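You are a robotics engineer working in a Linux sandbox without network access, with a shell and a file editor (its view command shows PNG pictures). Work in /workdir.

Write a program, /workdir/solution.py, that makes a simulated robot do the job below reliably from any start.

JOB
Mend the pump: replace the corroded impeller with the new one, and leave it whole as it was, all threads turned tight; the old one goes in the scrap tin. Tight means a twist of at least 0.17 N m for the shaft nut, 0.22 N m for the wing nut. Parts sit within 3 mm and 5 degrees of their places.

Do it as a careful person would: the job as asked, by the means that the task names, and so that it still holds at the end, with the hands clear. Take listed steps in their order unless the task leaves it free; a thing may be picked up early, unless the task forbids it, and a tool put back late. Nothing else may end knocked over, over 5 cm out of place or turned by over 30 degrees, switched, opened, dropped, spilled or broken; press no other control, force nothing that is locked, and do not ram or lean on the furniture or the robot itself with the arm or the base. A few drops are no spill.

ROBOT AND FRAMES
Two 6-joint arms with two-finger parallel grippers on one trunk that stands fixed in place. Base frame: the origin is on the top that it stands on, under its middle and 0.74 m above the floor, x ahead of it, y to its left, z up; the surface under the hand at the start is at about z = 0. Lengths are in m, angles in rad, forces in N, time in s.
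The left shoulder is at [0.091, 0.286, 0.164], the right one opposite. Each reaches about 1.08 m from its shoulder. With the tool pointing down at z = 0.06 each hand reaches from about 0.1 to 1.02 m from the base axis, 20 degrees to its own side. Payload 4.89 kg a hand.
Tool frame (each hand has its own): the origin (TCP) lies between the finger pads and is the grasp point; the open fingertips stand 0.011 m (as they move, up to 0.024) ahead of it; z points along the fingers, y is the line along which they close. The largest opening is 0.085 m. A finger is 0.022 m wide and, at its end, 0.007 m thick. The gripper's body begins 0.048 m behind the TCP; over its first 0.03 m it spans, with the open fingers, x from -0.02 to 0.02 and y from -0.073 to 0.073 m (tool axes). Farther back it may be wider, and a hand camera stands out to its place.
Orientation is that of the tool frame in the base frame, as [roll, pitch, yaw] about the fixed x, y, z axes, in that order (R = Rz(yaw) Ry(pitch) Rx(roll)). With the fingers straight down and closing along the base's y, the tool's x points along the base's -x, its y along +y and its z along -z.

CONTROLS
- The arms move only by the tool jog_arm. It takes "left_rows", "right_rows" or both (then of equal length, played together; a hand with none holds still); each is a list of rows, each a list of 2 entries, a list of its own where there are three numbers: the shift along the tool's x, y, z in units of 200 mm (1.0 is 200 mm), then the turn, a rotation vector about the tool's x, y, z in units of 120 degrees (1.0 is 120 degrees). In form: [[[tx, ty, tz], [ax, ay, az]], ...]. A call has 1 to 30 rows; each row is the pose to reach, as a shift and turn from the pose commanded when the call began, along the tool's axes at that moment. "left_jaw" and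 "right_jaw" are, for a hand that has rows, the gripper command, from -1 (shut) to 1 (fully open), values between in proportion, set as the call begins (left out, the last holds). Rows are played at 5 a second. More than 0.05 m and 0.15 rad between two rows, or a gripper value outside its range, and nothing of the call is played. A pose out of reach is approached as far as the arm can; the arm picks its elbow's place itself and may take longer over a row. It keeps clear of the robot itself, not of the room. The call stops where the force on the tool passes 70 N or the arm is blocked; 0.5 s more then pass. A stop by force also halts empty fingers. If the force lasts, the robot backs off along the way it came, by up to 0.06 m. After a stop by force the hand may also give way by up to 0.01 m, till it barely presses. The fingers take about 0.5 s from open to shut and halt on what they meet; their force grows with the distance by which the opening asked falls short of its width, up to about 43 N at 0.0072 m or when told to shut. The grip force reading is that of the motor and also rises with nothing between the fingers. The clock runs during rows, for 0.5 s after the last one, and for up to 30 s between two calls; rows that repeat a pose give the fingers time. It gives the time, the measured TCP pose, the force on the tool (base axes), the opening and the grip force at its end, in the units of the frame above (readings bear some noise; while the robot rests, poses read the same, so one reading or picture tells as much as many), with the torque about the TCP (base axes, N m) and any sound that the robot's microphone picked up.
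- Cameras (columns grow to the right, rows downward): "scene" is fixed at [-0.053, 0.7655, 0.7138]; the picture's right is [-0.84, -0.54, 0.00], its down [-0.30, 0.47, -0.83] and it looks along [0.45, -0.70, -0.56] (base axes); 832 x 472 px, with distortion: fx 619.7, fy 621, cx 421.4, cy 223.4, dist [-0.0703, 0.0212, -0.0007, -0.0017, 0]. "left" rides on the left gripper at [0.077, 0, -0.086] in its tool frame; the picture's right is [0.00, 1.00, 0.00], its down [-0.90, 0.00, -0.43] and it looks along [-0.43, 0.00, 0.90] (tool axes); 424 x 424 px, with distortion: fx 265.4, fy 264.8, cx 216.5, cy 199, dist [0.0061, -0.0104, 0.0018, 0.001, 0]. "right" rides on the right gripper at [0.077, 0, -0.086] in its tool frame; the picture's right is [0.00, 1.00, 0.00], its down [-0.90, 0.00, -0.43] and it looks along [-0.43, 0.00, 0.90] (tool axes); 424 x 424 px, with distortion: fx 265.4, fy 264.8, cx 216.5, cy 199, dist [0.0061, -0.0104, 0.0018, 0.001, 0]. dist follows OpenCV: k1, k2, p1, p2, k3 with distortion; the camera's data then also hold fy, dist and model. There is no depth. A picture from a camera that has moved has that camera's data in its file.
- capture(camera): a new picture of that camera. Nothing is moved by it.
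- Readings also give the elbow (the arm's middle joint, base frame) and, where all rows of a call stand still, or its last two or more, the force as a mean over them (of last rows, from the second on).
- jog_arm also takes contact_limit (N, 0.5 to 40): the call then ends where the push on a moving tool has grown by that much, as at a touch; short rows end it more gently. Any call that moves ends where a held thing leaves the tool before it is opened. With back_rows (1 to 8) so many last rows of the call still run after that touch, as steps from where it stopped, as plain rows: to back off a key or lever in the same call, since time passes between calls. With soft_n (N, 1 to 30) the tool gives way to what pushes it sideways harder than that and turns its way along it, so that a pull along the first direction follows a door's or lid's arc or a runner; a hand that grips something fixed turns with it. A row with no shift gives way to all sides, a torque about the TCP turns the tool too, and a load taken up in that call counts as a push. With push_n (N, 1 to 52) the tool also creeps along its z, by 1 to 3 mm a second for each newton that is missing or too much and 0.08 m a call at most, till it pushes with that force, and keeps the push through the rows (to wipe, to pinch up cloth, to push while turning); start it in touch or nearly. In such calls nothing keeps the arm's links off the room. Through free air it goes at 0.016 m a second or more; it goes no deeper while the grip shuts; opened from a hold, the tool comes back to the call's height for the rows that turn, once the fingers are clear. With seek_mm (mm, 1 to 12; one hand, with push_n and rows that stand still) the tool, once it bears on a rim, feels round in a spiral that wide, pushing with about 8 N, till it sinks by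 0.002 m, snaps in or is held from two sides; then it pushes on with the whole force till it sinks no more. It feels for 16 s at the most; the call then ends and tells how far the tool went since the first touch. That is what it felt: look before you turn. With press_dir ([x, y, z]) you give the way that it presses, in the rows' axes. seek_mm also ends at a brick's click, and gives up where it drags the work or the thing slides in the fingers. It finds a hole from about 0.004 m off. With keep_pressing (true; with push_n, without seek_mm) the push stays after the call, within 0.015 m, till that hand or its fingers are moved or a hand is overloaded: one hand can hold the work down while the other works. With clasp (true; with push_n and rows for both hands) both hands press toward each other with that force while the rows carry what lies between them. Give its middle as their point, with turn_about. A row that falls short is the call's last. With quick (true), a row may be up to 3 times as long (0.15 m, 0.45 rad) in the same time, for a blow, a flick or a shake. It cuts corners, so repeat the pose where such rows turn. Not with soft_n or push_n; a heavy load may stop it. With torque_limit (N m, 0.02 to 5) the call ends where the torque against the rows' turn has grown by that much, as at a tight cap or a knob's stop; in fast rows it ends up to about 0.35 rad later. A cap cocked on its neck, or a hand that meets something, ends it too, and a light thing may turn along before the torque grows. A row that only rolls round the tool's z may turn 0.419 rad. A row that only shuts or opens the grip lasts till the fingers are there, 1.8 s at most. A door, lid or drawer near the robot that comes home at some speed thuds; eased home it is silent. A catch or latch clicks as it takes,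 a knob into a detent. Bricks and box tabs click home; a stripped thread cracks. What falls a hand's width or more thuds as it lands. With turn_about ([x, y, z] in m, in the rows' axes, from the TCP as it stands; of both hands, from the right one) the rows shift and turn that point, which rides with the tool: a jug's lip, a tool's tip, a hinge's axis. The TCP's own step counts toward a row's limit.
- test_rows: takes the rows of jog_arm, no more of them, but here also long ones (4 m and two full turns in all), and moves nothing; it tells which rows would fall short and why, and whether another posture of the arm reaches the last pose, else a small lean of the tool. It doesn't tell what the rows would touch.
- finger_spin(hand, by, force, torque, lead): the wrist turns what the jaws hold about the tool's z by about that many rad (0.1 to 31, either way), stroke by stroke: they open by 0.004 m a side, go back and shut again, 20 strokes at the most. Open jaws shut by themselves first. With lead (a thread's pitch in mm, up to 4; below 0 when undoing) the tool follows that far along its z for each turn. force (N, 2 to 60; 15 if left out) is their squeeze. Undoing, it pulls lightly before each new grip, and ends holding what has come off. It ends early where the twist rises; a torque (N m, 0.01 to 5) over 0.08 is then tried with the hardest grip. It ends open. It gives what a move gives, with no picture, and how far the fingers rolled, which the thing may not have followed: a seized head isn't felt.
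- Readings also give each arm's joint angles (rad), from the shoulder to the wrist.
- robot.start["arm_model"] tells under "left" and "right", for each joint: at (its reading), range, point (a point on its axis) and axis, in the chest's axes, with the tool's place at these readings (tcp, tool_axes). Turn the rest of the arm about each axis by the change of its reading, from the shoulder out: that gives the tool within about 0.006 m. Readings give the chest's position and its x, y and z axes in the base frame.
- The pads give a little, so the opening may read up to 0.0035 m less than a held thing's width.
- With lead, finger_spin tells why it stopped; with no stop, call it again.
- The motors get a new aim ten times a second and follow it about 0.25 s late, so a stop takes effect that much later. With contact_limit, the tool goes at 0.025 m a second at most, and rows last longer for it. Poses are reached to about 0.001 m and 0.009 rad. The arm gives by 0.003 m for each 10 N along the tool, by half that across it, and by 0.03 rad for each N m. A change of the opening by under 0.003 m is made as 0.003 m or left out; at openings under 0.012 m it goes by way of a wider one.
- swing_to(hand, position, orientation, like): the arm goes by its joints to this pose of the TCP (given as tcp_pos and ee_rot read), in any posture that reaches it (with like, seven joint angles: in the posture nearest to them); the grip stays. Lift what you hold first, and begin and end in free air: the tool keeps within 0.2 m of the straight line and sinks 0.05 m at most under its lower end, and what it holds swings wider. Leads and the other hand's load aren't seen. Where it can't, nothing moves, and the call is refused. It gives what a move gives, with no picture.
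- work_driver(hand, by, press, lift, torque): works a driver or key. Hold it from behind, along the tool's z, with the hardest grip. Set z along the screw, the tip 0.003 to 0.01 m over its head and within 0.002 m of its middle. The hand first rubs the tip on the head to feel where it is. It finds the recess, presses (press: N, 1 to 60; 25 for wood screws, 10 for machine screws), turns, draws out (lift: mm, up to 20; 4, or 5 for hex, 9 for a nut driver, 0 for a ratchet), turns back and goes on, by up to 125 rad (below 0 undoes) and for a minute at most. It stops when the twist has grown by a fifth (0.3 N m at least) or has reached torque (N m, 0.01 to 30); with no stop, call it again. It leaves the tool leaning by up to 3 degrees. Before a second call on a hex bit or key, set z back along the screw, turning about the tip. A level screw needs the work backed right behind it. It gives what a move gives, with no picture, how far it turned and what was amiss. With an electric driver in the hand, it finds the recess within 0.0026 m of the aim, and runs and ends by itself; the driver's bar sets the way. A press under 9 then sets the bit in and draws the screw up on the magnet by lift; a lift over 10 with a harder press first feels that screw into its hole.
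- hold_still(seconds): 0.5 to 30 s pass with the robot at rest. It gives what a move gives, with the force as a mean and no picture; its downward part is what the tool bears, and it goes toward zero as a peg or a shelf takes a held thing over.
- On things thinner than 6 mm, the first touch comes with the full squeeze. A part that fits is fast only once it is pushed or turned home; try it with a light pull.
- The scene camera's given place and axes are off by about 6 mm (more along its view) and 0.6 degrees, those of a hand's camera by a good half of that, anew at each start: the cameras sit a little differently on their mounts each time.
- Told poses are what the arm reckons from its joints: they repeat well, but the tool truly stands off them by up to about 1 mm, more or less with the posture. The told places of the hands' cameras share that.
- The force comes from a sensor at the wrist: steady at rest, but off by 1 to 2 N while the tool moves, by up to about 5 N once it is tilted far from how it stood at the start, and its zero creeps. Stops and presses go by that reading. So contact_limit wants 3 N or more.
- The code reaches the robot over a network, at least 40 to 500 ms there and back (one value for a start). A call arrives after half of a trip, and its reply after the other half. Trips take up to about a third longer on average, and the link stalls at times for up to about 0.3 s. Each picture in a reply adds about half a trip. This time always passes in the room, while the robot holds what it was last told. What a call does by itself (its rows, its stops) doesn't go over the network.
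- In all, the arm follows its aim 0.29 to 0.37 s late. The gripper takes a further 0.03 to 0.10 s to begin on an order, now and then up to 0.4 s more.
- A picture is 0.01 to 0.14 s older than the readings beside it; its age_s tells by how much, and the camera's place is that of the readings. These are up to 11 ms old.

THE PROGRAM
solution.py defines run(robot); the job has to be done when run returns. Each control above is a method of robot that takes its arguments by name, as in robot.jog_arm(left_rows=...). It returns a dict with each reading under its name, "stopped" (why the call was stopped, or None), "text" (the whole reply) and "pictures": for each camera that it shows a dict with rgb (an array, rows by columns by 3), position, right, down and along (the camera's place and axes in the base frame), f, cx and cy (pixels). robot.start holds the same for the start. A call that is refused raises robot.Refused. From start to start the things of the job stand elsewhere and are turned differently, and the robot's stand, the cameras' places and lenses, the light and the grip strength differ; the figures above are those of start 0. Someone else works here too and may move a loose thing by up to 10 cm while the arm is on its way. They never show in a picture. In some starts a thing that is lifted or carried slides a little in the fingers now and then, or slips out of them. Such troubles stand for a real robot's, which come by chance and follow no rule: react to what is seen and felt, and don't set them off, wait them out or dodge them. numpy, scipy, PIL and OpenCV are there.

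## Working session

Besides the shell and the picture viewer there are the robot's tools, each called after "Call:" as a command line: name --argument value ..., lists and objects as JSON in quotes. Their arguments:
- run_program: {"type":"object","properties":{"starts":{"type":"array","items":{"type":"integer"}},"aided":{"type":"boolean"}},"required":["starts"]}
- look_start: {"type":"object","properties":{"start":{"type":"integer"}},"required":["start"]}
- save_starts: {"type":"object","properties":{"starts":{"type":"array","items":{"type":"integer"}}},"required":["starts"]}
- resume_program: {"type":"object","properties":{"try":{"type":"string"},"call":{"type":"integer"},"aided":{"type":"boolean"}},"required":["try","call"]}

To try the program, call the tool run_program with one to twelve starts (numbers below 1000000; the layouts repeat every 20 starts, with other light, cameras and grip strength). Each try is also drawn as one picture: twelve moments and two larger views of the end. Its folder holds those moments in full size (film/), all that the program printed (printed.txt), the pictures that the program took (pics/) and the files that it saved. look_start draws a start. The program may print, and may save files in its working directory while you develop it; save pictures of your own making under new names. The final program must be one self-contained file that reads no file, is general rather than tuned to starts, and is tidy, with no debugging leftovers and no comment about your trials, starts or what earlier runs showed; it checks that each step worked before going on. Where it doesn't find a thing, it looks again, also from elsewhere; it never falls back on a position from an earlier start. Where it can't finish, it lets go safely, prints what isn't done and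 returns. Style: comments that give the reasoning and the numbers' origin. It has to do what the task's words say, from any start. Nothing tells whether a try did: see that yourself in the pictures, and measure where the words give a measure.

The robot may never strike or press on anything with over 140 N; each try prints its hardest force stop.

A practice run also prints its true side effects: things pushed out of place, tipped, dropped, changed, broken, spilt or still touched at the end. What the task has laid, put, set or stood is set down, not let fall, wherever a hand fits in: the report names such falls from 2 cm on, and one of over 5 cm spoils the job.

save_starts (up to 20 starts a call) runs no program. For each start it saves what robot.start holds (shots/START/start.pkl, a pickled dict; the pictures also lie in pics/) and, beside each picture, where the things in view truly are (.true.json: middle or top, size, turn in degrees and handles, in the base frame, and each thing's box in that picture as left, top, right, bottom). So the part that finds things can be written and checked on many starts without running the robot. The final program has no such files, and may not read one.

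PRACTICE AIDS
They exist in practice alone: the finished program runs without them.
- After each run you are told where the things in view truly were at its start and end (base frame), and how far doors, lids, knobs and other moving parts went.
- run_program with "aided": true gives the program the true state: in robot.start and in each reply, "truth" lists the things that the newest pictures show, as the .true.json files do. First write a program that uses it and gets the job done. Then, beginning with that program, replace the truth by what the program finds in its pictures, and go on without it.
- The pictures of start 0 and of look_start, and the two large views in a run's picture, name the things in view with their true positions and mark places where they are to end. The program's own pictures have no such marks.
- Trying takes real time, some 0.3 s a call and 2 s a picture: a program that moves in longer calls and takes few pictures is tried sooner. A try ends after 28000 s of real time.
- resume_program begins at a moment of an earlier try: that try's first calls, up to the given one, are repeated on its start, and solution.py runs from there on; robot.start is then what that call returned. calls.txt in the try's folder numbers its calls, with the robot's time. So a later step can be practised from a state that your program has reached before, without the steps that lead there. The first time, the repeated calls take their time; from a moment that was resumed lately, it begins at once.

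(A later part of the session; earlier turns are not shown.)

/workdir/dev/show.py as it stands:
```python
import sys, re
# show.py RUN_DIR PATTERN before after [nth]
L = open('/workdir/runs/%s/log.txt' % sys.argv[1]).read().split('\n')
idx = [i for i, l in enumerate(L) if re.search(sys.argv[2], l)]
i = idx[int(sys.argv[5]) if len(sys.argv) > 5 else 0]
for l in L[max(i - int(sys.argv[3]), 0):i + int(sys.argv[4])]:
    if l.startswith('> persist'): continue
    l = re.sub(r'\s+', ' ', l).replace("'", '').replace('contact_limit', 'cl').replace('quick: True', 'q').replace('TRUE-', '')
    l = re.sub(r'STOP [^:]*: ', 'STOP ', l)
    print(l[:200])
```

```bash
cd /workdir; python dev/events.py 017; for d in runs/017_start*; do echo $d; grep -nE '^(!!|FOUND)' $d/log.txt | cut -c1-170 | head -14; done
```

```text
017_start60 15 carries
     #214 shaft nut/grasp +6s z0.2338 d[ 0.4 -0.8  0.3] tilt 0>0 dyaw -6
     #268 new impeller/insert +2s z0.2518 d[ -0.3  -0.6 157. ] tilt 0>0 dyaw 0
     #269 new impeller/insert +7s z0.2513 d[ 30.3 -32.8   0.1] tilt 0>0 dyaw -179
     #270 new impeller/insert +9s z0.2314 d[ -0.1   0.2 -19.9] tilt 0>0 dyaw 0
     #272 new impeller/insert +11s z0.2102 d[  0.    0.1 -21.2] tilt 0>0 dyaw 0
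     #273 new impeller/insert +18s z0.1714 d[  1.1  -0.3 -38.8] tilt 0>0 dyaw -1 STOP
017_start61 15 carries
     #235 corroded impeller/scrap +12s z0.0922 d[-0.3  0.6  2.5] tilt 0>0 dyaw -3
     #252 new impeller/insert +6s z0.2503 d[ 0.1 -0.2  6.7] tilt 0>0 dyaw -1
     #381 wing nut 1/insert +8s z0.2249 d[-0.5  0.6 -0.2] tilt 0>0 dyaw -7
017_start63 14 carries

017_start65 15 carries
     #65 wing nut 1/grasp +4s z0.2385 d[-0.7 -0.4 -0.3] tilt 0>0 dyaw 5
        unseen shaft nut 0.06 err [ 6.4 70.4  0. ] dyaw 15.6 tilt 0
017_start66 17 carries
     #362 wing nut 1/insert +7s z0.2256 d[-0.1 -0.9 -0.9] tilt 0>0 dyaw 13
        unseen wing nut 3 0.03 err [-20.6  65.7   0. ] dyaw 1.1 tilt 1
     #457 wing nut 3/insert +6s z0.2443 d[ 0.3 -0.2 -2.7] tilt 0>0 dyaw 3
     #529 wing nut 3/insert +5s z0.2456 d[ 0.3  0.2 -0.2] tilt 1>0 dyaw -14
017_start68 15 carries
     #216 shaft nut/grasp +2s z0.2335 d[ 0.1 -0.5 -0.5] tilt 0>0 dyaw 6
     #367 wing nut 1/insert +5s z0.2256 d[ -2.  -27.  200.3] tilt 0>0 dyaw 25 STOP
017_start71 14 carries
     #65 wing nut 1/grasp +7s z0.2388 d[ 0.2 -1.8  0.4] tilt 0>0 dyaw -11
     #107 wing nut 2/grasp +8s z0.2791 d[ 0.5 -1.6 -0.5] tilt 0>0 dyaw 12
     #375 wing nut 1/insert +7s z0.2249 d[1.2 2.2 0.2] tilt 0>0 dyaw 1
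     #470 wing nut 3/insert +2s z0.2254 d[ 0.5 -0.5 -1.1] tilt 0>0 dyaw 8
     #471 wing nut 3/insert +8s z0.2253 d[-0.6  2.   0.9] tilt 0>0 dyaw 1
017_start74 9 carries
     #271 shaft nut/insert +2s z0.279 d[   1.  -178.1  255.6] tilt 0>117 dyaw -10 STOP
017_start75 14 carries
     #215 shaft nut/grasp +7s z0.076 d[-0.6 -0.4 -0.2] tilt 0>0 dyaw 8
017_start77 14 carries
     #215 shaft nut/grasp +4s z0.2333 d[ 0.6  0.4 -0.5] tilt 0>0 dyaw -8
     #403 wing nut 2/insert +2s z0.2257 d[-0.4 -0.1 -0.2] tilt 0>0 dyaw 14
017_start78 14 carries
     #270 shaft nut/insert +8s z0.3 d[ 2.  -0.3 -0.7] tilt 0>0 dyaw -1
017_start79 14 carries

runs/017_start60
376:!! Setback: stopped in row 5 (left hand): the held thing left the tool; the commanded pose is now the measured one
391:FOUND <new impeller [ 0.2811 -0.1954  0.0049] -0.003> [0. 0.] fitted False err [  18.1 -165.4    4.9] tilt 0
569:!! Setback: the fingers did not close on the wing nut 1
584:FOUND <wing nut 1 [0.4035 0.3971 0.    ] 1.094> [ 0. -0.] fitted False err [-0.5  0.1  0. ] tilt 0
runs/017_start61
384:!! Setback: the new impeller has slid in the fingers
runs/017_start63
runs/017_start65
377:!! Setback: the new impeller is not held square
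439:FOUND <shaft nut [0.5737 0.1935 0.    ] 0.779> [ 0. -0.] fitted False err [-0.3 -0.5  0. ] tilt 0
runs/017_start66
661:FOUND <wing nut 3 [0.5681 0.4764 0.    ] 0.636> [0. 0.] fitted False err [0.1 0.4 0. ] tilt 0
680:!! Setback: the wing nut 3 has slid in the fingers
727:!! Setback: stopped in row 4 (left hand): the held thing left the tool; the commanded pose is now the measured one
742:FOUND <wing nut 3 [0.2527 0.0354 0.1684] 0.270> [-0. -0.] fitted True err [-0.3 -0.6 -1.6] tilt 0
766:!! Setback: the wing nut 3 has slid in the fingers
runs/017_start68
553:!! Setback: stopped in row 12 (left hand): the held thing left the tool; the commanded pose is now the measured one
568:FOUND <wing nut 1 [ 0.3584 -0.0831  0.    ] 3.365> [0. 0.] fitted False err [-0.6 -0.1  0. ] tilt 0
runs/017_start71
runs/017_start74
411:!! Setback: stopped in row 7 (left hand): the held thing left the tool; the commanded pose is now the measured one
466:FOUND <shaft nut [ 0.2896 -0.1638  0.02  ] -0.118> [-0. -0.] fitted False 
523:!! Setback: the shaft nut does not go in
532:!! Setback: the shaft nut found no level place to rest
541:!! Setback: the shaft nut found no level place to rest
550:!! Setback: the shaft nut found no level place to rest
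560:!! Setback: the shaft nut found no level place to rest
570:!! Setback: the shaft nut found no level place to rest
579:!! Setback: the shaft nut found no level place to rest
580:!! GiveUp: the shaft nut found no level place to rest
590:!! Setback: the shaft nut found no level place to rest
599:!! Setback: the shaft nut found no level place to rest
608:!! Setback: the shaft nut found no level place to rest
617:!! Setback: the shaft nut found no level place to rest
runs/017_start75
runs/017_start77
runs/017_start78
runs/017_start79
```

```bash
cd /workdir; python dev/show.py 017_start60 'left the tool; the' 12 45; echo ......; python dev/show.py 017_start74 'left the tool; the' 6 130 | grep -vE 'capture|^#[0-9]+ t=[0-9.]+ l r[0-9]+ \{q' | cut -c1-170
```

```text
> put_on <new impeller [ 0.2642 -0.0298 0. ] 0.380>
> pick_up <new impeller [ 0.2642 -0.0298 0. ] 0.380>
#242 t=576.7 l r6 {q, jaw: -0.06} [ 0.2644 -0.0303 0.1436] y0.646 F [-1.3 0.4 0.2] Tz -0.01 w 0.04 g 0.1 
#243 t=578.1 l r3 {} [ 0.2636 -0.0295 0.089 ] y0.644 F [-1.5 0. 0. ] Tz -0.01 w 0.04 g 0.1 
#244 t=578.1 capture m-c [-0.6 0.3 0. ]
SEE new impeller True pic 244 agree 0.80 [ 0.2642 -0.0298 0. ] 0.351 moved [ 0. -0.] err [0.2 0.2 0. ] dyaw 0.1 tilt 0
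> grasp <new impeller [ 0.2642 -0.0298 0. ] 0.351> 0.6127 0.0000
#245 t=579.6 l r2 {} [ 0.2647 -0.0305 0.0891] y0.615 F [-1. 0.6 -0.3] Tz 0.0 w 0.04 g 0.1 
#246 t=582.8 l r12 {cl: 6} [ 0.2643 -0.0299 0.0394] y0.615 F [-1. 0.2 0.4] Tz 0.02 w 0.04 g 0.1 
#247 t=584.4 l r3 {jaw: -1.0} [ 0.2645 -0.0301 0.0395] y0.615 F [-2.2 1.5 3.8] Tz 0.0 w 0.0255 g 36.8 
#248 t=584.4 capture m-c [ 0.3 -0.3 0.5]
SEE new impeller True pic 248 agree 0.79 [ 0.2643 -0.0301 0. ] 0.364 moved [ 0.1 -0.3] err [ 0.3 -0.1 0. ] dyaw 0.9 tilt 0
#249 t=586.2 l r5 {} [ 0.264 -0.03 0.0885] y0.615 F [-1.3 0.4 -0.6] Tz -0.01 w 0.0 g 29.6 STOP the held thing left the tool; the comman IN-HAND [ 0.6 0.4 88.5] tilt 0 yaw 79
!! Setback: stopped in row 5 (left hand): the held thing left the tool; the commanded pose is now the measured one
> recover <new impeller [ 0.2643 -0.0301 0. ] 0.364>
#250 t=587.6 l r3 {jaw: -0.06} [ 0.2641 -0.0301 0.0883] y0.615 F [-1.1 0.6 -0.5] Tz -0.02 w 0.04 g 0.1 
#251 t=589.4 l r5 {} [ 0.2638 -0.0302 0.1389] y0.615 F [-1.2 0. -0.3] Tz -0.02 w 0.04 g 0.1 
> find <new impeller [ 0.2638 -0.0301 0.049 ] 0.364>
> look_round [ 0.2638 -0.0301 0. ]
#252 t=590.8 l r3 {} [ 0.2636 -0.0297 0.1993] y0.615 F [-1.9 0.3 -0.4] Tz -0.01 w 0.04 g 0.0 
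#253 t=592.0 l r2 {q} [ 0.2603 -0.03 0.1995] y0.723 F [-0.4 0. 0.3] Tz 0.0 w 0.04 g 0.1 
#254 t=593.8 l r2 {q, jaw: 1.0} [ 0.2601 -0.03 0.2006] y0.723 F [-1.1 0. -0.1] Tz -0.01 w 0.0847 g 0.0 
#255 t=593.8 capture m-c [ 0.1 -0. 0.6]
#256 t=596.2 l r7 {q, jaw: 1.0} [ 0.2599 -0.0299 0.2004] y-0.880 F [-1.4 0.2 0.2] Tz 0.0 w 0.0847 g 0.1 
#257 t=596.2 capture m-c [-0.1 0.1 0.4]
#258 t=598.7 l r7 {q, jaw: 1.0} [ 0.2598 -0.03 0.2003] y-2.482 F [-1.5 0.4 0.3] Tz 0.0 w 0.0847 g 0.1 
#259 t=598.7 capture m-c [-0.2 -0. 0.3]
LOCATE 0.86 [ 0.2811 -0.1954 0.0049] -0.00 [0. 0.]
FOUND <new impeller [ 0.2811 -0.1954 0.0049] -0.003> [0. 0.] fitted False err [ 18.1 -165.4 4.9] tilt 0
> put_on <new impeller [ 0.2811 -0.1954 0.0049] -0.003>
> pick_up <new impeller [ 0.2811 -0.1954 0.0049] -0.003>
#260 t=610.1 l r6 {q, jaw: -0.06} [ 0.2805 -0.1957 0.2002] y2.615 F [-1.3 0.2 -0.1] Tz 0.01 w 0.0396 g 0.0 
#261 t=611.7 l r4 {} [ 0.2811 -0.1949 0.0941] y2.617 F [-1.3 -0.1 0.3] Tz 0.0 w 0.0396 g 0.1 
#262 t=611.7 capture m-c [0. 0.5 0.2]
SEE new impeller True pic 262 agree 0.89 [ 0.2817 -0.1956 0.0049] 0.028 moved [ 0.6 -0.2] err [ 18.7 -165.6 4.9] dyaw -22.4 tilt 0
> grasp <new impeller [ 0.2817 -0.1956 0.0049] 0.028> -3.6376 0.0000
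#263 t=613.3 l r2 {} [ 0.2812 -0.1959 0.0941] y2.643 F [-1.3 -0.3 0.4] Tz 0.0 w 0.0396 g 0.1 
#264 t=616.5 l r12 {cl: 6} [ 0.2818 -0.1958 0.044 ] y2.643 F [-1.7 0. 0.2] Tz 0.0 w 0.0396 g 0.0 
#265 t=618.0 l r3 {jaw: -1.0} [ 0.2819 -0.1958 0.0442] y2.643 F [-1.3 -0.1 1.3] Tz 0.0 w 0.0255 g 36.5 
#266 t=618.0 capture m-c [ 0.2 -0.2 0.3]
SEE new impeller True pic 266 agree 0.85 [ 0.2817 -0.1957 0.0049] 0.018 moved [ 0.1 -0.1] err [ 18.7 -165.7 4.9] dyaw -23.0 tilt 0
#267 t=620.2 l r5 {} [ 0.2814 -0.1956 0.0939] y2.643 F [-1.7 0.4 -2.4] Tz -0.02 w 0.0255 g 37.1 IN-HAND [ -95.1 -136.3 94.7] tilt 0 yaw -37
> insert <new impeller [ 0.2817 -0.1957 0.0049] 0.018>
#268 t=622.0 l r5 {} [ 0.2811 -0.1958 0.2518] y2.642 F [-1.2 0. -2.5] Tz -0.01 w 0.0255 g 36.9 IN-HAND [ -95.4 -136.9 251.7] tilt 0 yaw -37
#269 t=627.6 l r24 {} [0.2903 0.1503 0.2513] y-0.520 F [-1.4 -0.5 -1.7] Tz 0.0 w 0.0255 g 36.8 IN-HAND [ -65.1 -169.7 251.8] tilt 0 yaw 144
#270 t=629.5 l r6 {cl: 8} [0.2905 0.1501 0.2314] y-0.522 F [-1.1 0.3 -1.7] Tz 0.0 w 0.0255 g 36.8 IN-HAND [ -65.2 -169.5 231.9] tilt 0 yaw 144
> check_hold
#271 t=629.5 capture m-c [ 0.2 -0. 0.1]
SEE new impeller True pic 271 agree 0.80 [0.2905 0.15 0.1921] 3.130 moved [-0.2 0.2] err [ 27.5 180. 192.1] dyaw -24.6 tilt 0
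#272 t=631.5 l r4 {} [0.2905 0.15 0.2102] y-0.522 F [-1.4 -0.8 -1.7] Tz 0.01 w 0.0255 g 37.1 IN-HAND [ -65.2 -169.4 210.7] tilt 0 yaw 144
#273 t=637.9 l r30 {cl: 4} [0.2902 0.1498 0.1714] y-0.514 F [-1. -1. -1.6] Tz 0.01 w 0.0255 g 36.6 STOP the force on the tool changed by as muc IN-HAND [ -64.1 -169.7 171.9] tilt 0 yaw 143
> let_go
#274 t=639.3 l r3 {jaw: -0.07} [0.2903 0.1496 0.1714] y-0.513 F [-1.2 -0.7 0.1] Tz 0.01 w 0.04 g 0.1 
#275 t=641.1 l r5 {} [0.2904 0.1498 0.2211] y-0.513 F [-1.6 -0.3 -0.4] Tz -0.02 w 0.04 g 0.0 
> confirm <new impeller [0.2902 0.1497 0.1321] 3.138>
#276 t=641.1 capture m-c [ 0.2 0. -0.3]
SEE new impeller True pic 276 agree 0.87 [0.2905 0.1495 0.131 ] 3.198 moved [ 0. -0.5] err [ 27.5 179.5 131. ] dyaw -20.7 tilt 0
......
#267 t=600.2 l r12 {cl: 6} [0.681 0.0094 0.0267] y-0.901 F [ 0. -0.1 -0.1] Tz 0.01 w 0.0377 g 0.1 
#268 t=601.5 l r3 {jaw: -1.0} [0.681 0.0094 0.0267] y-0.901 F [ 0.1 -0.3 0. ] Tz 0.02 w 0.0244 g 35.9 
SEE shaft nut True pic 269 agree 0.73 [0.681 0.0097 0. ] -0.118 moved [ 0.7 -0.1] err [ 0. -0.3 0. ] dyaw 28.2 tilt 0
#270 t=603.4 l r5 {} [0.6805 0.0096 0.0764] y-0.901 F [-0.1 0.1 -1.6] Tz -0.04 w 0.0244 g 35.6 IN-HAND [ 0.7 -0.3 26.4] tilt 0 yaw 17
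> insert <shaft nut [0.681 0.0097 0. ] -0.118>
#271 t=605.5 l r7 {} [0.6807 0.0099 0.279 ] y-0.901 F [-0.1 -0.1 -1. ] Tz -0.01 w 0.0 g 25.0 STOP the held thing left the tool; the comman TEXT [heard: thud] IN-HAND [ 1.
!! Setback: stopped in row 7 (left hand): the held thing left the tool; the commanded pose is now the measured one
> recover <shaft nut [0.6805 0.0099 0.0497] -0.118>
#272 t=606.9 l r3 {jaw: -0.09} [0.6808 0.0099 0.2788] y-0.901 F [-0.3 -0.2 -0.9] Tz -0.01 w 0.0389 g 0.0 
#273 t=608.7 l r5 {} [0.6805 0.01 0.3291] y-0.901 F [ 0.3 0. -1.2] Tz 0.0 w 0.0389 g 0.0 
> find <shaft nut [0.6805 0.01 0.2523] -0.118>
> look_round [0.6805 0.01 0. ]
#275 t=612.7 l r5 {} [0.6694 0.0104 0.2002] y1.191 F [ 0. 0. -0.4] Tz 0.0 w 0.0389 g 0.1 
LOCATE 0.47 [0.6152 0.1361 0.0059] -0.12 [ 0. -0.]
> look_round [0.6152 0.1361 0.0059]
LOCATE 0.43 [0.6135 0.1406 0.0099] -0.12 [-0. -0.]
> survey
#289 t=631.2 l r8 {} [0.6199 0.1395 0.4599] y-1.850 F [-0.1 0.2 -1.4] Tz 0.01 w 0.0851 g 0.0 
LOCATE 0.88 [ 0.2898 -0.1636 0.0182] -0.12 [-0. 0.]
> look_round [ 0.2898 -0.1636 0.0182]
#309 t=665.3 l r8 {} [ 0.2898 -0.16 0.1998] y0.622 F [ 0.2 0.2 -0.7] Tz -0.02 w 0.0851 g 0.0 
LOCATE 0.95 [ 0.2896 -0.1638 0.02 ] -0.12 [-0. -0.]
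FOUND <shaft nut [ 0.2896 -0.1638 0.02 ] -0.118> [-0. -0.] fitted False 
> put_on <shaft nut [ 0.2896 -0.1638 0.02 ] -0.118>
> pick_up <shaft nut [ 0.2896 -0.1638 0.02 ] -0.118>
#316 t=672.4 l r2 {} [ 0.2899 -0.1605 0.2198] y-2.578 F [-0.1 -0.1 -1.7] Tz -0.02 w 0.0851 g 0.0 
#318 t=676.0 l r5 {} [ 0.2894 -0.1642 0.0967] y2.501 F [ 0.1 0.3 -0.3] Tz 0.01 w 0.0389 g 0.1 
SEE shaft nut True pic 319 agree 0.88 [ 0.2903 -0.1641 0.02 ] -0.118 moved [ 0.7 -0.3] 
> grasp <shaft nut [ 0.2903 -0.1641 0.02 ] -0.118> -3.7833 0.0000
#320 t=677.3 l r2 {} [ 0.2901 -0.1644 0.0967] y2.501 F [ 0.1 0. -0.1] Tz 0.01 w 0.0389 g 0.1 
#321 t=680.4 l r12 {cl: 6} [ 0.2903 -0.1647 0.047 ] y2.501 F [ 0.1 -0.4 -0.2] Tz 0.0 w 0.0389 g 0.0 
#322 t=681.9 l r3 {jaw: -1.0} [ 0.2902 -0.1648 0.0471] y2.501 F [-0.3 -0.3 -0.1] Tz 0.01 w 0.0255 g 36.0 
SEE shaft nut True pic 323 agree 0.57 [ 0.2904 -0.165 0.02 ] -0.118 moved [ 0.1 -1. ] 
#324 t=683.8 l r5 {} [ 0.2899 -0.1642 0.0966] y2.501 F [-0.1 0.2 -3.5] Tz -0.01 w 0.0255 g 35.2 
> insert <shaft nut [ 0.2904 -0.165 0.02 ] -0.118>
#325 t=685.7 l r6 {} [ 0.2902 -0.1643 0.2593] y2.501 F [ 0.1 0. -3.2] Tz -0.02 w 0.0255 g 35.9 
#326 t=692.4 l r30 {} [0.3416 0.0361 0.2592] y0.341 F [ 0.3 -0.5 -2.7] Tz 0.0 w 0.0255 g 36.5 
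#327 t=695.3 l r11 {} [0.34 0.1 0.2592] y1.716 F [-0.1 -0.1 -3.1] Tz 0.0 w 0.0255 g 35.8 
#328 t=696.5 l r2 {} [0.3398 0.0999 0.2391] y1.714 F [ 0.3 -0.2 -2.2] Tz 0.01 w 0.0255 g 36.2 
#329 t=698.2 l r5 {cl: 8} [0.3397 0.1 0.2191] y1.714 F [-0.4 0.3 -2.6] Tz 0.0 w 0.0255 g 35.6 
> check_hold
SEE shaft nut True pic 330 agree 0.51 [0.3397 0.0995 0.192 ] -0.905 moved [-0. -0.1] 
#331 t=699.8 l r4 {} [0.3396 0.0998 0.1999] y1.716 F [-0.7 0.3 2.2] Tz 0.02 w 0.0255 g 36.0 
#332 t=701.0 l r10 {cl: 4} [0.3396 0.0999 0.2 ] y1.714 F [-0.1 -0.1 -2.5] Tz -0.01 w 0.0255 g 35.9 STOP the force on the tool changed by as much 
#333 t=702.1 l r2 {} [0.3396 0.1005 0.1999] y1.716 F [-0.6 -0.9 1.8] Tz 0.0 w 0.0255 g 35.9 
#334 t=703.2 l r2 {} [0.3396 0.1004 0.1999] y1.716 F [-1.6 0.1 7.4] Tz 0.01 w 0.0255 g 35.3 
#335 t=704.3 l r10 {cl: 4} [0.3395 0.1005 0.1999] y1.714 F [ 0.2 0.3 -2.4] Tz 0.01 w 0.0255 g 36.2 STOP the force on the tool changed by as much 
#336 t=705.4 l r2 {} [0.3401 0.0995 0.1999] y1.714 F [0.2 0.4 1.6] Tz 0.01 w 0.0255 g 36.1 
#337 t=706.5 l r2 {} [0.3399 0.0999 0.2 ] y1.716 F [ 1. -2.3 7. ] Tz 0.03 w 0.0255 g 35.5 
#338 t=707.5 l r10 {cl: 4} [0.3392 0.1016 0.1999] y1.714 F [ 0.2 0. -2.6] Tz 0.02 w 0.0255 g 36.5 STOP the force on the tool changed by as much 
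#339 t=708.7 l r2 {} [0.3396 0.1017 0.1998] y1.715 F [-0.7 -0.6 1.7] Tz -0.01 w 0.0255 g 35.3 
#340 t=709.8 l r2 {} [0.3392 0.1014 0.1998] y1.723 F [1.4 2.6 6.5] Tz -0.02 w 0.0255 g 35.7 
#341 t=710.9 l r10 {cl: 4} [0.3387 0.1005 0.2002] y1.721 F [ 0.3 0. -3.1] Tz 0.0 w 0.0255 g 35.5 STOP the force on the tool changed by as much 
#342 t=712.0 l r2 {} [0.3389 0.1008 0.2001] y1.723 F [-0.8 0.8 4.1] Tz 0.03 w 0.0255 g 36.0 
#343 t=713.1 l r2 {} [0.3399 0.0999 0.2001] y1.714 F [-2.5 0.9 6.2] Tz -0.02 w 0.0255 g 35.9 
#344 t=714.2 l r10 {cl: 4} [0.34 0.0998 0.2002] y1.714 F [-0.2 0.2 -3. ] Tz 0.0 w 0.0255 g 35.8 STOP the force on the tool changed by as much 
#345 t=715.3 l r2 {} [0.3403 0.1014 0.2 ] y1.714 F [-1.4 -1.7 3.5] Tz 0.01 w 0.0255 g 35.8 
#346 t=716.4 l r2 {} [0.3398 0.0997 0.1999] y1.712 F [1.7 2.9 6.6] Tz 0.0 w 0.0255 g 35.8 
#347 t=717.4 l r10 {cl: 4} [0.3394 0.0996 0.1999] y1.712 F [ 0.1 0.2 -3. ] Tz 0.0 w 0.0255 g 35.8 STOP the force on the tool changed by as much 
#348 t=718.5 l r2 {} [0.3385 0.099 0.1999] y1.713 F [1.3 0.8 1.3] Tz 0.0 w 0.0255 g 35.5 
#349 t=719.6 l r2 {} [0.3396 0.101 0.2 ] y1.722 F [-1.4 -2.8 6.9] Tz 0.0 w 0.0255 g 35.1 
#350 t=720.7 l r10 {cl: 4} [0.3398 0.1022 0.2001] y1.720 F [ 0.2 -0.4 -3. ] Tz -0.02 w 0.0255 g 35.5 STOP the force on the tool changed by as much 
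#351 t=721.8 l r2 {} [0.3407 0.1014 0.2 ] y1.718 F [-0.7 -0.9 1.4] Tz -0.02 w 0.0255 g 35.1 
#352 t=722.9 l r2 {} [0.3409 0.101 0.1999] y1.720 F [-0.6 2.7 7. ] Tz 0.0 w 0.0255 g 35.7 
#353 t=724.0 l r10 {cl: 4} [0.3406 0.0999 0.2 ] y1.720 F [ 0.3 -0.4 -2.9] Tz 0.01 w 0.0255 g 35.6 STOP the force on the tool changed by as much 
#354 t=725.1 l r2 {} [0.3408 0.0991 0.1999] y1.711 F [-0.1 1.3 1.7] Tz 0.02 w 0.0255 g 35.5 
#355 t=726.2 l r2 {} [0.3394 0.1013 0.1999] y1.719 F [ 2.1 -1.7 7. ] Tz 0.03 w 0.0255 g 35.4 
#356 t=727.3 l r10 {cl: 4} [0.3382 0.1015 0.2 ] y1.719 F [ 0.5 -0.1 -2.6] Tz 0.01 w 0.0255 g 35.7 STOP the force on the tool changed by as much 
#357 t=728.4 l r2 {} [0.3387 0.1018 0.1999] y1.720 F [ 0.4 -2.3 1. ] Tz 0.0 w 0.0255 g 35.7 
#358 t=729.6 l r2 {} [0.3392 0.0994 0.1999] y1.718 F [-0.3 3.4 7. ] Tz 0.02 w 0.0255 g 35.8 
#359 t=730.6 l r10 {cl: 4} [0.3393 0.0989 0.1999] y1.718 F [ 0.3 0.8 -3.2] Tz 0.01 w 0.0255 g 35.5 STOP the force on the tool changed by as much 
#360 t=731.7 l r2 {} [0.3403 0.0989 0.1998] y1.718 F [-1. 0.5 1.7] Tz 0.03 w 0.0255 g 35.6 
#361 t=732.8 l r2 {} [0.3398 0.1011 0.2 ] y1.709 F [ 0.6 -3.3 7.2] Tz 0.01 w 0.0255 g 36.0 
#362 t=733.9 l r10 {cl: 4} [0.3394 0.1021 0.1998] y1.716 F [ 0.1 0. -0.6] Tz 0.02 w 0.0255 g 35.7 STOP the force on the tool changed by as much 
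#363 t=735.0 l r2 {} [0.3394 0.1028 0.1998] y1.716 F [-0.1 -3.2 1.1] Tz 0.02 w 0.0255 g 36.3 
!! Setback: the shaft nut does not go in
> recover <shaft nut [0.3402 0.0984 0.1727] -0.901>
#364 t=738.0 l r11 {cl: 15} [0.3392 0.1028 0.2463] y1.716 F [ 0.1 0. -3.3] Tz 0.02 w 0.0255 g 36.2 
> lay_down
= free_spot [0.42 0.28 0. ]
#365 t=740.1 l r7 {} [0.4198 0.2813 0.247 ] y2.240 F [-0.1 -0.3 -3.3] Tz 0.01 w 0.0255 g 36.2 
#366 t=742.0 l r6 {} [0.4189 0.28 0.0769] y2.240 F [ 0.1 -0.1 -2.7] Tz 0.02 w 0.0255 g 35.7 
> set_down [0.4197 0.2804 0.0271] 0.0000
#367 t=744.5 l r9 {cl: 4} [0.4196 0.2801 0.0429] y2.240 F [-0.1 0. -2.8] Tz 0.01 w 0.0255 g 35.2 STOP the force on the tool changed by as much 
!! Setback: the shaft nut found no level place to rest
> recover <shaft nut [0.3402 0.0984 0.1727] -0.901>
#368 t=747.6 l r12 {cl: 15} [0.4196 0.2798 0.0926] y2.240 F [ 0. -0.1 -3.5] Tz 0.01 w 0.0255 g 35.7 
> lay_down
= free_spot [0.68 0.04 0. ]
#369 t=750.5 l r11 {} [0.68 0.0404 0.093 ] y0.930 F [ 0.1 0.4 -3.1] Tz 0.01 w 0.0255 g 36.0 
#370 t=751.6 l r2 {} [0.6802 0.0404 0.0771] y0.933 F [ 0.5 0.3 -2.6] Tz 0.01 w 0.0255 g 36.2 
> set_down [0.6803 0.0404 0.0271] 0.0000
```

```bash
cd /workdir; grep -h '^DROP' runs/015_start*/log.txt | sed -E 's/pics \[[^]]*\]//; s/ +/ /g' | cut -c1-190 | sort | awk '{print}' ; cat dev/h.py; cat dev/loc.py
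```

```text
DROP corroded impeller from [ 0.228 -0.069 0.084] rel [-0.112 -0.17 ] ([0.23, -0.073, 0.017], 'tilt', 0, 'yaw', -43.0, [0.004, 0.03])
DROP corroded impeller from [ 0.252 -0.051 0.394] rel [ 0.012 -0.101] ([0.047, -0.29, 0.013], 'tilt', 180, 'yaw', -174.0, [0.0, 0.026])
DROP corroded impeller from [0.339 0.15 0.17 ] rel [-0. -0.] ([0.34, 0.15, 0.144], 'tilt', 0, 'yaw', -90.0, [0.131, 0.157])
DROP cover from [0.241 0.05 0.258] rel [ 0.001 -0. ] ([0.242, 0.066, 0.184], 'tilt', 4, 'yaw', -1.0, [0.153, 0.215])
DROP cover from [0.323 0.208 0.258] rel [0.033 0.059] ([0.329, 0.539, 0.041], 'tilt', 132, 'yaw', -4.0, [-0.036, 0.118])
DROP cover from [0.327 0.161 0.277] rel [0.087 0.011] ([0.354, 0.065, 0.023], 'tilt', 132, 'yaw', -42.0, [-0.071, 0.117])
DROP cover from [0.354 0.336 0.258] rel [0.015 0.186] ([0.369, 0.337, 0.026], 'tilt', 0, 'yaw', -81.0, [0.0, 0.052])
DROP cover from [0.357 0.22 0.278] rel [0.017 0.07 ] ([0.422, 0.427, 0.041], 'tilt', 132, 'yaw', -46.0, [-0.034, 0.116])
DROP cover from [0.358 0.314 0.258] rel [0.019 0.164] ([0.375, 0.317, 0.026], 'tilt', 0, 'yaw', -76.0, [0.0, 0.052])
DROP diffuser plate from [ 0.33 -0.02 0.195] rel [-0.01 -0.17] ([0.331, -0.02, 0.014], 'tilt', 0, 'yaw', -9.0, [0.0, 0.027])
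DROP diffuser plate from [ 0.401 -0.07 0.072] rel [ 0.06 -0.17] ([0.4, -0.07, 0.014], 'tilt', 0, 'yaw', -16.0, [0.0, 0.027])
DROP diffuser plate from [0.239 0.05 0.251] rel [-0.001 0. ] ([0.24, 0.049, 0.166], 'tilt', 5, 'yaw', 14.0, [0.147, 0.184])
DROP diffuser plate from [0.28 0.22 0.069] rel [0.04 0.17] ([0.28, 0.22, 0.014], 'tilt', 0, 'yaw', -45.0, [0.0, 0.027])
DROP diffuser plate from [0.288 0.201 0.252] rel [0.049 0.051] ([0.491, 0.548, 0.014], 'tilt', 0, 'yaw', -35.0, [0.0, 0.027])
DROP diffuser plate from [0.291 0.15 0.232] rel [ 0.001 -0. ] ([0.29, 0.15, 0.162], 'tilt', 0, 'yaw', -57.0, [0.148, 0.175])
DROP diffuser plate from [0.343 0.096 0.231] rel [ 0.004 -0.054] ([0.367, 0.084, 0.167], 'tilt', 9, 'yaw', -59.0, [0.144, 0.189])
DROP diffuser plate from [0.343 0.325 0.251] rel [0.104 0.175] ([0.343, 0.324, 0.014], 'tilt', 0, 'yaw', -2.0, [0.0, 0.027])
DROP diffuser plate from [0.358 0.131 0.251] rel [0.018 0.031] ([0.401, 0.354, 0.014], 'tilt', 0, 'yaw', -74.0, [0.0, 0.027])
DROP diffuser plate from [0.378 0.179 0.232] rel [0.088 0.029] ([0.681, 0.17, 0.014], 'tilt', 0, 'yaw', 129.0, [0.0, 0.027])
DROP new impeller from [ 0.221 -0.11 0.231] rel [-0.019 -0.16 ] ([0.224, -0.112, 0.013], 'tilt', 0, 'yaw', 22.0, [0.0, 0.026])
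DROP new impeller from [ 0.235 -0.054 0.231] rel [-0.005 -0.104] ([0.134, -0.106, 0.013], 'tilt', 0, 'yaw', -18.0, [0.0, 0.026])
DROP new impeller from [ 0.264 -0.029 0.251] rel [-0.027 -0.179] ([0.264, -0.03, 0.013], 'tilt', 0, 'yaw', 104.0, [0.0, 0.026])
DROP new impeller from [ 0.27 -0.01 0.251] rel [-0.02 -0.16] ([0.27, -0.01, 0.013], 'tilt', 0, 'yaw', -22.0, [0.0, 0.026])
DROP new impeller from [0.18 0.1 0.07] rel [-0.16 -0. ] ([0.183, 0.097, 0.013], 'tilt', 0, 'yaw', 163.0, [0.0, 0.026])
DROP new impeller from [0.21 0.094 0.251] rel [-0.13 -0.006] ([0.205, 0.095, 0.013], 'tilt', 0, 'yaw', 162.0, [0.0, 0.026])
DROP new impeller from [0.24 0.149 0.251] rel [-0. -0.001] ([0.24, 0.149, 0.192], 'tilt', 1, 'yaw', -168.0, [0.178, 0.206])
DROP new impeller from [0.289 0.15 0.251] rel [-0. -0.] ([0.265, 0.155, 0.178], 'tilt', 56, 'yaw', -94.0, [0.134, 0.222])
DROP new impeller from [0.291 0.087 0.251] rel [ 0.001 -0.063] ([0.385, -0.356, 0.015], 'tilt', 170, 'yaw', -49.0, [-0.007, 0.037])
DROP new impeller from [0.319 0.058 0.251] rel [ 0.029 -0.091] ([0.503, 0.043, 0.018], 'tilt', 152, 'yaw', 53.0, [-0.019, 0.054])
DROP new impeller from [0.339 0.15 0.231] rel [-0.001 -0. ] ([0.341, 0.147, 0.17], 'tilt', 2, 'yaw', 78.0, [0.156, 0.185])
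DROP new impeller from [0.416 0.141 0.251] rel [ 0.077 -0.009] ([0.482, 0.213, 0.013], 'tilt', 0, 'yaw', -63.0, [0.0, 0.026])
DROP new impeller from [0.481 0.212 0.251] rel [0.142 0.063] ([0.481, 0.213, 0.013], 'tilt', 0, 'yaw', -64.0, [0.0, 0.026])
DROP shaft nut from [0.24 0.15 0.195] rel [0. 0.] ([0.24, 0.15, 0.171], 'tilt', 0, 'yaw', 70.0, [0.163, 0.179])
DROP shaft nut from [0.29 0.15 0.202] rel [ 0. -0.] ([0.29, 0.15, 0.171], 'tilt', 0, 'yaw', 67.0, [0.163, 0.179])
DROP shaft nut from [0.29 0.15 0.226] rel [ 0. -0.] ([0.29, 0.15, 0.171], 'tilt', 0, 'yaw', 64.0, [0.163, 0.179])
DROP shaft nut from [0.316 0.159 0.234] rel [0.026 0.009] ([0.318, 0.156, 0.147], 'tilt', 29, 'yaw', 72.0, [0.133, 0.161])
DROP shaft nut from [0.317 0.158 0.233] rel [0.027 0.008] ([0.318, 0.156, 0.147], 'tilt', 28, 'yaw', 61.0, [0.134, 0.16])
DROP shaft nut from [0.34 0.15 0.218] rel [ 0. -0.] ([0.34, 0.15, 0.171], 'tilt', 0, 'yaw', 66.0, [0.163, 0.179])
DROP shaft nut from [0.399 0.235 0.238] rel [0.159 0.185] ([0.4, 0.239, 0.008], 'tilt', 0, 'yaw', 164.0, [0.0, 0.016])
DROP shaft nut from [0.4 0.154 0.233] rel [0.06 0.004] ([0.336, 0.179, 0.146], 'tilt', 90, 'yaw', -33.0, [0.129, 0.164])
DROP shaft nut from [0.42 0.3 0.142] rel [0.18 0.25] ([0.413, 0.286, 0.013], 'tilt', 90, 'yaw', 154.0, [-0.005, 0.03])
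DROP shaft nut from [0.53 0.129 0.299] rel [0.189 0.029] ([0.533, 0.125, 0.008], 'tilt', 0, 'yaw', -16.0, [0.0, 0.016])
DROP shaft nut from [0.541 0.4 0.077] rel [0.301 0.35 ] ([0.541, 0.4, 0.008], 'tilt', 0, 'yaw', 69.0, [0.0, 0.016])
DROP shaft nut from [0.553 0.23 0.233] rel [0.213 0.13 ] ([0.717, 0.246, 0.008], 'tilt', 0, 'yaw', -15.0, [0.0, 0.016])
DROP shaft nut from [0.568 0.252 0.238] rel [0.229 0.102] ([0.563, 0.253, 0.008], 'tilt', 0, 'yaw', 49.0, [0.0, 0.016])
DROP shaft nut from [0.596 0.267 0.234] rel [0.257 0.117] ([0.595, 0.276, 0.008], 'tilt', 0, 'yaw', 52.0, [0.0, 0.016])
DROP wing nut 1 from [ 0.37 -0.22 0.143] rel [ 0.03 -0.32] ([0.37, -0.22, 0.011], 'tilt', 0, 'yaw', 62.0, [0.0, 0.022])
DROP wing nut 1 from [0.314 0.05 0.259] rel [ 0.074 -0. ] ([0.36, 0.118, 0.007], 'tilt', 118, 'yaw', -65.0, [-0.006, 0.02])
DROP wing nut 1 from [0.329 0.085 0.259] rel [ 0.089 -0.065] ([0.338, 0.122, 0.009], 'tilt', 90, 'yaw', 48.0, [-0.006, 0.024])
DROP wing nut 1 from [0.363 0.15 0.258] rel [0.074 0. ] ([0.364, 0.15, 0.182], 'tilt', 0, 'yaw', 64.0, [0.171, 0.193])
DROP wing nut 1 from [0.364 0.1 0.259] rel [ 0.074 -0. ] ([0.364, 0.1, 0.182], 'tilt', 0, 'yaw', 60.0, [0.171, 0.193])
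DROP wing nut 1 from [0.364 0.15 0.223] rel [ 0.074 -0. ] ([0.364, 0.15, 0.182], 'tilt', 0, 'yaw', 66.0, [0.171, 0.193])
DROP wing nut 1 from [0.365 0.15 0.238] rel [0.075 0. ] ([0.364, 0.15, 0.182], 'tilt', 0, 'yaw', 67.0, [0.171, 0.193])
DROP wing nut 1 from [0.414 0.188 0.225] rel [0.124 0.038] ([0.312, 0.414, 0.019], 'tilt', 0, 'yaw', 76.0, [0.008, 0.03])
DROP wing nut 1 from [0.43 0.371 0.225] rel [0.09 0.271] ([0.508, 0.373, 0.011], 'tilt', 0, 'yaw', 83.0, [0.0, 0.022])
DROP wing nut 1 from [0.442 0.22 0.258] rel [0.151 0.07 ] ([0.441, 0.219, 0.011], 'tilt', 0, 'yaw', 65.0, [0.0, 0.022])
DROP wing nut 1 from [0.474 0.192 0.226] rel [0.134 0.042] ([0.366, 0.393, 0.007], 'tilt', 118, 'yaw', 160.0, [-0.006, 0.02])
DROP wing nut 1 from [0.49 0.218 0.226] rel [0.151 0.068] ([0.49, 0.216, 0.037], 'tilt', 0, 'yaw', 93.0, [0.026, 0.048])
DROP wing nut 1 from [0.503 0.31 0.225] rel [0.163 0.209] ([0.544, 0.364, 0.007], 'tilt', 118, 'yaw', -34.0, [-0.006, 0.02])
DROP wing nut 1 from [0.518 0.346 0.258] rel [0.228 0.197] ([0.594, 0.379, 0.007], 'tilt', 118, 'yaw', 178.0, [-0.006, 0.02])
DROP wing nut 1 from [0.53 0.382 0.258] rel [0.24 0.232] ([0.53, 0.386, 0.011], 'tilt', 0, 'yaw', 84.0, [0.0, 0.022])
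DROP wing nut 1 from [0.531 0.27 0.259] rel [0.192 0.12 ] ([0.535, 0.275, 0.011], 'tilt', 0, 'yaw', 45.0, [0.0, 0.022])
DROP wing nut 1 from [0.54 0.259 0.185] rel [0.2 0.109] ([0.539, 0.259, 0.011], 'tilt', 0, 'yaw', 79.0, [0.0, 0.022])
DROP wing nut 2 from [0.203 0.114 0.223] rel [-0.037 0.064] ([0.203, 0.114, 0.182], 'tilt', 0, 'yaw', 51.0, [0.171, 0.193])
DROP wing nut 2 from [0.203 0.214 0.208] rel [-0.037 0.064] ([0.203, 0.214, 0.182], 'tilt', 0, 'yaw', 71.0, [0.171, 0.193])
DROP wing nut 2 from [0.252 0.214 0.2 ] rel [-0.037 0.064] ([0.253, 0.214, 0.182], 'tilt', 0, 'yaw', 70.0, [0.171, 0.193])
DROP wing nut 2 from [0.253 0.164 0.258] rel [-0.038 0.064] ([0.253, 0.164, 0.178], 'tilt', 0, 'yaw', 59.0, [0.167, 0.189])
DROP wing nut 2 from [0.253 0.213 0.2 ] rel [-0.037 0.063] ([0.253, 0.214, 0.182], 'tilt', 0, 'yaw', 76.0, [0.171, 0.193])
DROP wing nut 2 from [0.303 0.213 0.238] rel [-0.037 0.063] ([0.186, 0.084, 0.009], 'tilt', 90, 'yaw', 21.0, [-0.005, 0.022])
DROP wing nut 2 from [0.349 0.224 0.226] rel [0.059 0.074] ([0.349, 0.225, 0.033], 'tilt', 0, 'yaw', 158.0, [0.022, 0.044])
DROP wing nut 2 from [0.367 0.316 0.258] rel [0.077 0.166] ([0.368, 0.318, 0.011], 'tilt', 0, 'yaw', 68.0, [0.0, 0.022])
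DROP wing nut 2 from [0.389 0.193 0.245] rel [0.099 0.043] ([0.313, 0.286, 0.019], 'tilt', 0, 'yaw', -131.0, [0.008, 0.03])
DROP wing nut 2 from [0.449 0.53 0.149] rel [0.159 0.38 ] ([0.449, 0.529, 0.011], 'tilt', 0, 'yaw', 69.0, [0.0, 0.022])
DROP wing nut 2 from [0.45 0.531 0.258] rel [0.159 0.381] ([0.45, 0.53, 0.011], 'tilt', 0, 'yaw', 65.0, [0.0, 0.022])
DROP wing nut 2 from [0.476 0.327 0.258] rel [0.186 0.177] ([0.524, 0.39, 0.011], 'tilt', 0, 'yaw', 69.0, [0.0, 0.022])
DROP wing nut 2 from [0.508 0.374 0.226] rel [0.168 0.274] ([0.493, 0.165, 0.019], 'tilt', 0, 'yaw', -132.0, [0.008, 0.03])
DROP wing nut 2 from [0.53 0.44 0.221] rel [0.19 0.34] ([0.53, 0.44, 0.011], 'tilt', 0, 'yaw', 66.0, [0.0, 0.022])
DROP wing nut 2 from [0.65 0.18 0.186] rel [0.311 0.03 ] ([0.651, 0.18, 0.011], 'tilt', 0, 'yaw', 74.0, [0.0, 0.022])
DROP wing nut 2 from [0.651 0.18 0.188] rel [0.311 0.03 ] ([0.58, 0.201, 0.007], 'tilt', 118, 'yaw', 73.0, [-0.006, 0.02])
DROP wing nut 3 from [ 0.203 -0.015 0.225] rel [-0.037 -0.064] ([0.203, -0.014, 0.182], 'tilt', 0, 'yaw', 125.0, [0.171, 0.193])
DROP wing nut 3 from [ 0.286 -0.023 0.258] rel [-0.004 -0.173] ([0.289, -0.029, 0.011], 'tilt', 0, 'yaw', 44.0, [0.0, 0.022])
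DROP wing nut 3 from [0.253 0.086 0.207] rel [-0.037 -0.064] ([0.253, 0.086, 0.182], 'tilt', 0, 'yaw', -131.0, [0.171, 0.193])
DROP wing nut 3 from [0.253 0.086 0.257] rel [-0.037 -0.064] ([0.253, 0.086, 0.182], 'tilt', 0, 'yaw', 47.0, [0.171, 0.193])
DROP wing nut 3 from [0.254 0.035 0.258] rel [-0.037 -0.065] ([0.253, 0.036, 0.182], 'tilt', 0, 'yaw', 56.0, [0.171, 0.193])
DROP wing nut 3 from [0.268 0.121 0.258] rel [ 0.028 -0.029] ([0.268, 0.121, 0.174], 'tilt', 0, 'yaw', 43.0, [0.163, 0.185])
DROP wing nut 3 from [0.283 0.099 0.265] rel [-0.007 -0.051] ([0.282, 0.098, 0.166], 'tilt', 0, 'yaw', 150.0, [0.155, 0.177])
DROP wing nut 3 from [0.303 0.036 0.206] rel [-0.037 -0.064] ([0.303, 0.036, 0.182], 'tilt', 0, 'yaw', -132.0, [0.171, 0.193])
DROP wing nut 3 from [0.303 0.086 0.205] rel [-0.037 -0.065] ([0.303, 0.086, 0.182], 'tilt', 0, 'yaw', -119.0, [0.171, 0.193])
DROP wing nut 3 from [0.314 0.113 0.226] rel [ 0.023 -0.037] ([0.297, 0.121, 0.148], 'tilt', 70, 'yaw', 44.0, [0.126, 0.17])
DROP wing nut 3 from [0.42 0.45 0.258] rel [0.18 0.4 ] ([0.421, 0.45, 0.011], 'tilt', 0, 'yaw', 44.0, [0.0, 0.022])
DROP wing nut 3 from [0.447 0.296 0.225] rel [0.158 0.146] ([0.452, 0.308, 0.011], 'tilt', 0, 'yaw', 152.0, [0.0, 0.022])
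DROP wing nut 3 from [0.468 0.368 0.225] rel [0.178 0.218] ([0.47, 0.375, 0.011], 'tilt', 0, 'yaw', 140.0, [0.0, 0.022])
DROP wing nut 3 from [0.482 0.257 0.225] rel [0.142 0.107] ([0.478, 0.398, 0.009], 'tilt', 90, 'yaw', -105.0, [-0.005, 0.022])
DROP wing nut 3 from [0.517 0.396 0.278] rel [0.227 0.245] ([0.517, 0.401, 0.011], 'tilt', 0, 'yaw', 48.0, [0.0, 0.022])
DROP wing nut 3 from [0.526 0.363 0.225] rel [0.187 0.213] ([0.526, 0.362, 0.011], 'tilt', 0, 'yaw', 68.0, [0.0, 0.022])
DROP wing nut 3 from [0.54 0.44 0.222] rel [0.201 0.29 ] ([0.541, 0.44, 0.011], 'tilt', 0, 'yaw', 52.0, [0.0, 0.022])
DROP wing nut 3 from [0.563 0.23 0.298] rel [0.273 0.08 ] ([0.563, 0.23, 0.011], 'tilt', 0, 'yaw', 60.0, [0.0, 0.022])
DROP wing nut 3 from [0.609 0.288 0.258] rel [0.319 0.138] ([0.609, 0.289, 0.011], 'tilt', 0, 'yaw', 123.0, [0.0, 0.022])
import pickle, glob, sys, time
exec(''.join(open('/workdir/src/' + f).read() for f in ['a_head.py', 'c_parts.py', 'b_vision.py', 'd_bench.py']))
np.set_printoptions(precision=4, suppress=True, linewidth=200)
from types import SimpleNamespace
def load(f, mount=None):
    d = pickle.load(open('/workdir/runs/' + f + '.pkl', 'rb')); pic = d['pic']
    if pic['rgb'].ndim < 3: pic['rgb'] = cv2.imdecode(pic['rgb'], 1)
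    if mount is None: mount = d.get('mount', np.zeros(7))
    v = View(pic, arm_of(d), mount); v.truth = d.get('truth'); v.name = f; v.d = d
    return v
def arm_of(d):
    if 'arm' in d: return SimpleNamespace(**d['arm'])
    st, pic = d['state'], d['pic']; tcp = np.array(st['left_tcp_pos']); R = Rotation.from_euler('xyz', st['left_ee_rot']).as_matrix()
    return SimpleNamespace(tcp=tcp, axes=R, opening=st['left_gripper_width'], eye=(pic['position'] - tcp) @ R, eye_axes=R.T @ np.transpose([pic[k] for k in ('right', 'down', 'along')]))
def overlay(v, E, R, t, size=420, pad=12, text=''):
    i, uv, nrm = v.visible(E, R, t)
    if len(uv) == 0: uv = np.array([[0, 0], [423, 423.]])
    lo = np.maximum(uv.min(0) - pad, 0).astype(int); hi = np.minimum(uv.max(0) + pad, 423).astype(int)
    scale = size / max(hi - lo)
    im = cv2.resize(v.rgb[lo[1]:hi[1], lo[0]:hi[0]], None, fx=scale, fy=scale, interpolation=cv2.INTER_CUBIC)
    for p in (uv - lo + 0.5) * scale - 0.5: cv2.circle(im, (int(p[0] * 16), int(p[1] * 16)), 20, (255, 0, 0), -1, cv2.LINE_AA, 4)
    cv2.putText(im, v.name[-30:] + ' ' + text, (2, 10), 0, 0.35, (255, 255, 0))
    return im
def montage(ims, cols, out='/workdir/tmp/m1.png'):
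    w = max(i.shape[1] for i in ims); h = max(i.shape[0] for i in ims)
    W = np.zeros((h * ((len(ims) + cols - 1) // cols), w * cols, 3), np.uint8)
    for k, im in enumerate(ims): W[k // cols * h:k // cols * h + im.shape[0], k % cols * w:k % cols * w + im.shape[1]] = im
    cv2.imwrite(out, W[..., ::-1])
def truth_of(V, name):
    for v in V[::-1]:
        for t in v.truth or []:
            if t['name'] == name: return t
import sys; sys.path.insert(0,'/workdir/dev')
from drops import *
def locate(kind, views, centre, half, pump, others):
    taken = [(o.place, min(o.kind.radius, 0.018)) for o in others]
    def pose(x, _=None): return rot([x[4], x[5], 0]) @ rot_z(x[3]), x[:3]
    levels = [(at_height(centre, z), half) for z in np.arange(0, 0.035, 0.008)]
    if apart(centre, pump) < half + 0.05: levels += [(at_height(pump, z), 0.09) for z in np.arange(0.131, 0.2, 0.007)]
    out = []
    for middle, reach in levels:
        tk = [t for t, o in zip(taken, others) if (o.place[2] > 0.1) == (middle[2] > 0.1) and (o.kind is kind or abs(o.place[2] + o.kind.height - middle[2] - kind.height) < 0.008)]
        place, _ = search(views, kind.outline, middle, reach, taken=tk, coarse=COARSE)
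        for slant in (1e-4,) if kind in THREADS else (1e-4, 0.2):
            spread = [0.003, 0.003, 0.004, 0.05, slant, slant]
            x = fit(views, kind.outline, pose, [*place, 0, 0, 0], spread, (4, 3, 2))
            if len(kind.marks):
                x[3] = max(np.arange(-0.5, 0.5, 0.02) * kind.period, key=lambda turn: agreement(views, kind.marks, *pose([*x[:3], turn, *x[4:]])))
            x = fit(views, kind.edges, pose, x, spread, (2, 1.5, 1.5))
            out.append((agreement(views, kind.edges, *pose(x)) - 0.3 * slant, x))
    return sorted(out, key=lambda o: -o[0])
COARSE = 1.0
if __name__ == '__main__':
    C = cases(); a, b = int(sys.argv[1]), int(sys.argv[2])
    for k, c in list(enumerate(C))[a::b]:
        V = views_of(c); O = others_of(c, V); p = c.c.copy()
        if c.kind is COVER: p = p - 0.014 * heading(np.radians(c.yaw + 90))
        line_ = '%2d %s %-9s t%3d z%.3f d%.2f |' % (k, c.run[-2:], c.name[:9], c.tilt, c.foot, apart(c.at, c.c))
        for views, centre, half in ((V[:3], c.at, 0.16), (V[3:], c.c, 0.04)):
            t0 = time.time(); out = locate(c.kind, views, centre, half, c.pump, O)
            mid = lambda x: x[:3] + rot([x[4], x[5], 0]) @ UP * c.kind.height / 2
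            s, x = out[0]; wrong = [o[0] for o in out if np.linalg.norm(mid(o[1]) - p) > 0.008]
            line_ += ' %.2f err %-18s tilt %2.0f wrong %.2f %.0fs |' % (s, np.round((mid(x) - p) * 1000).astype(int), np.degrees(np.hypot(*x[4:])), max(wrong + [0]), time.time() - t0)
        print(line_, flush=True)
```

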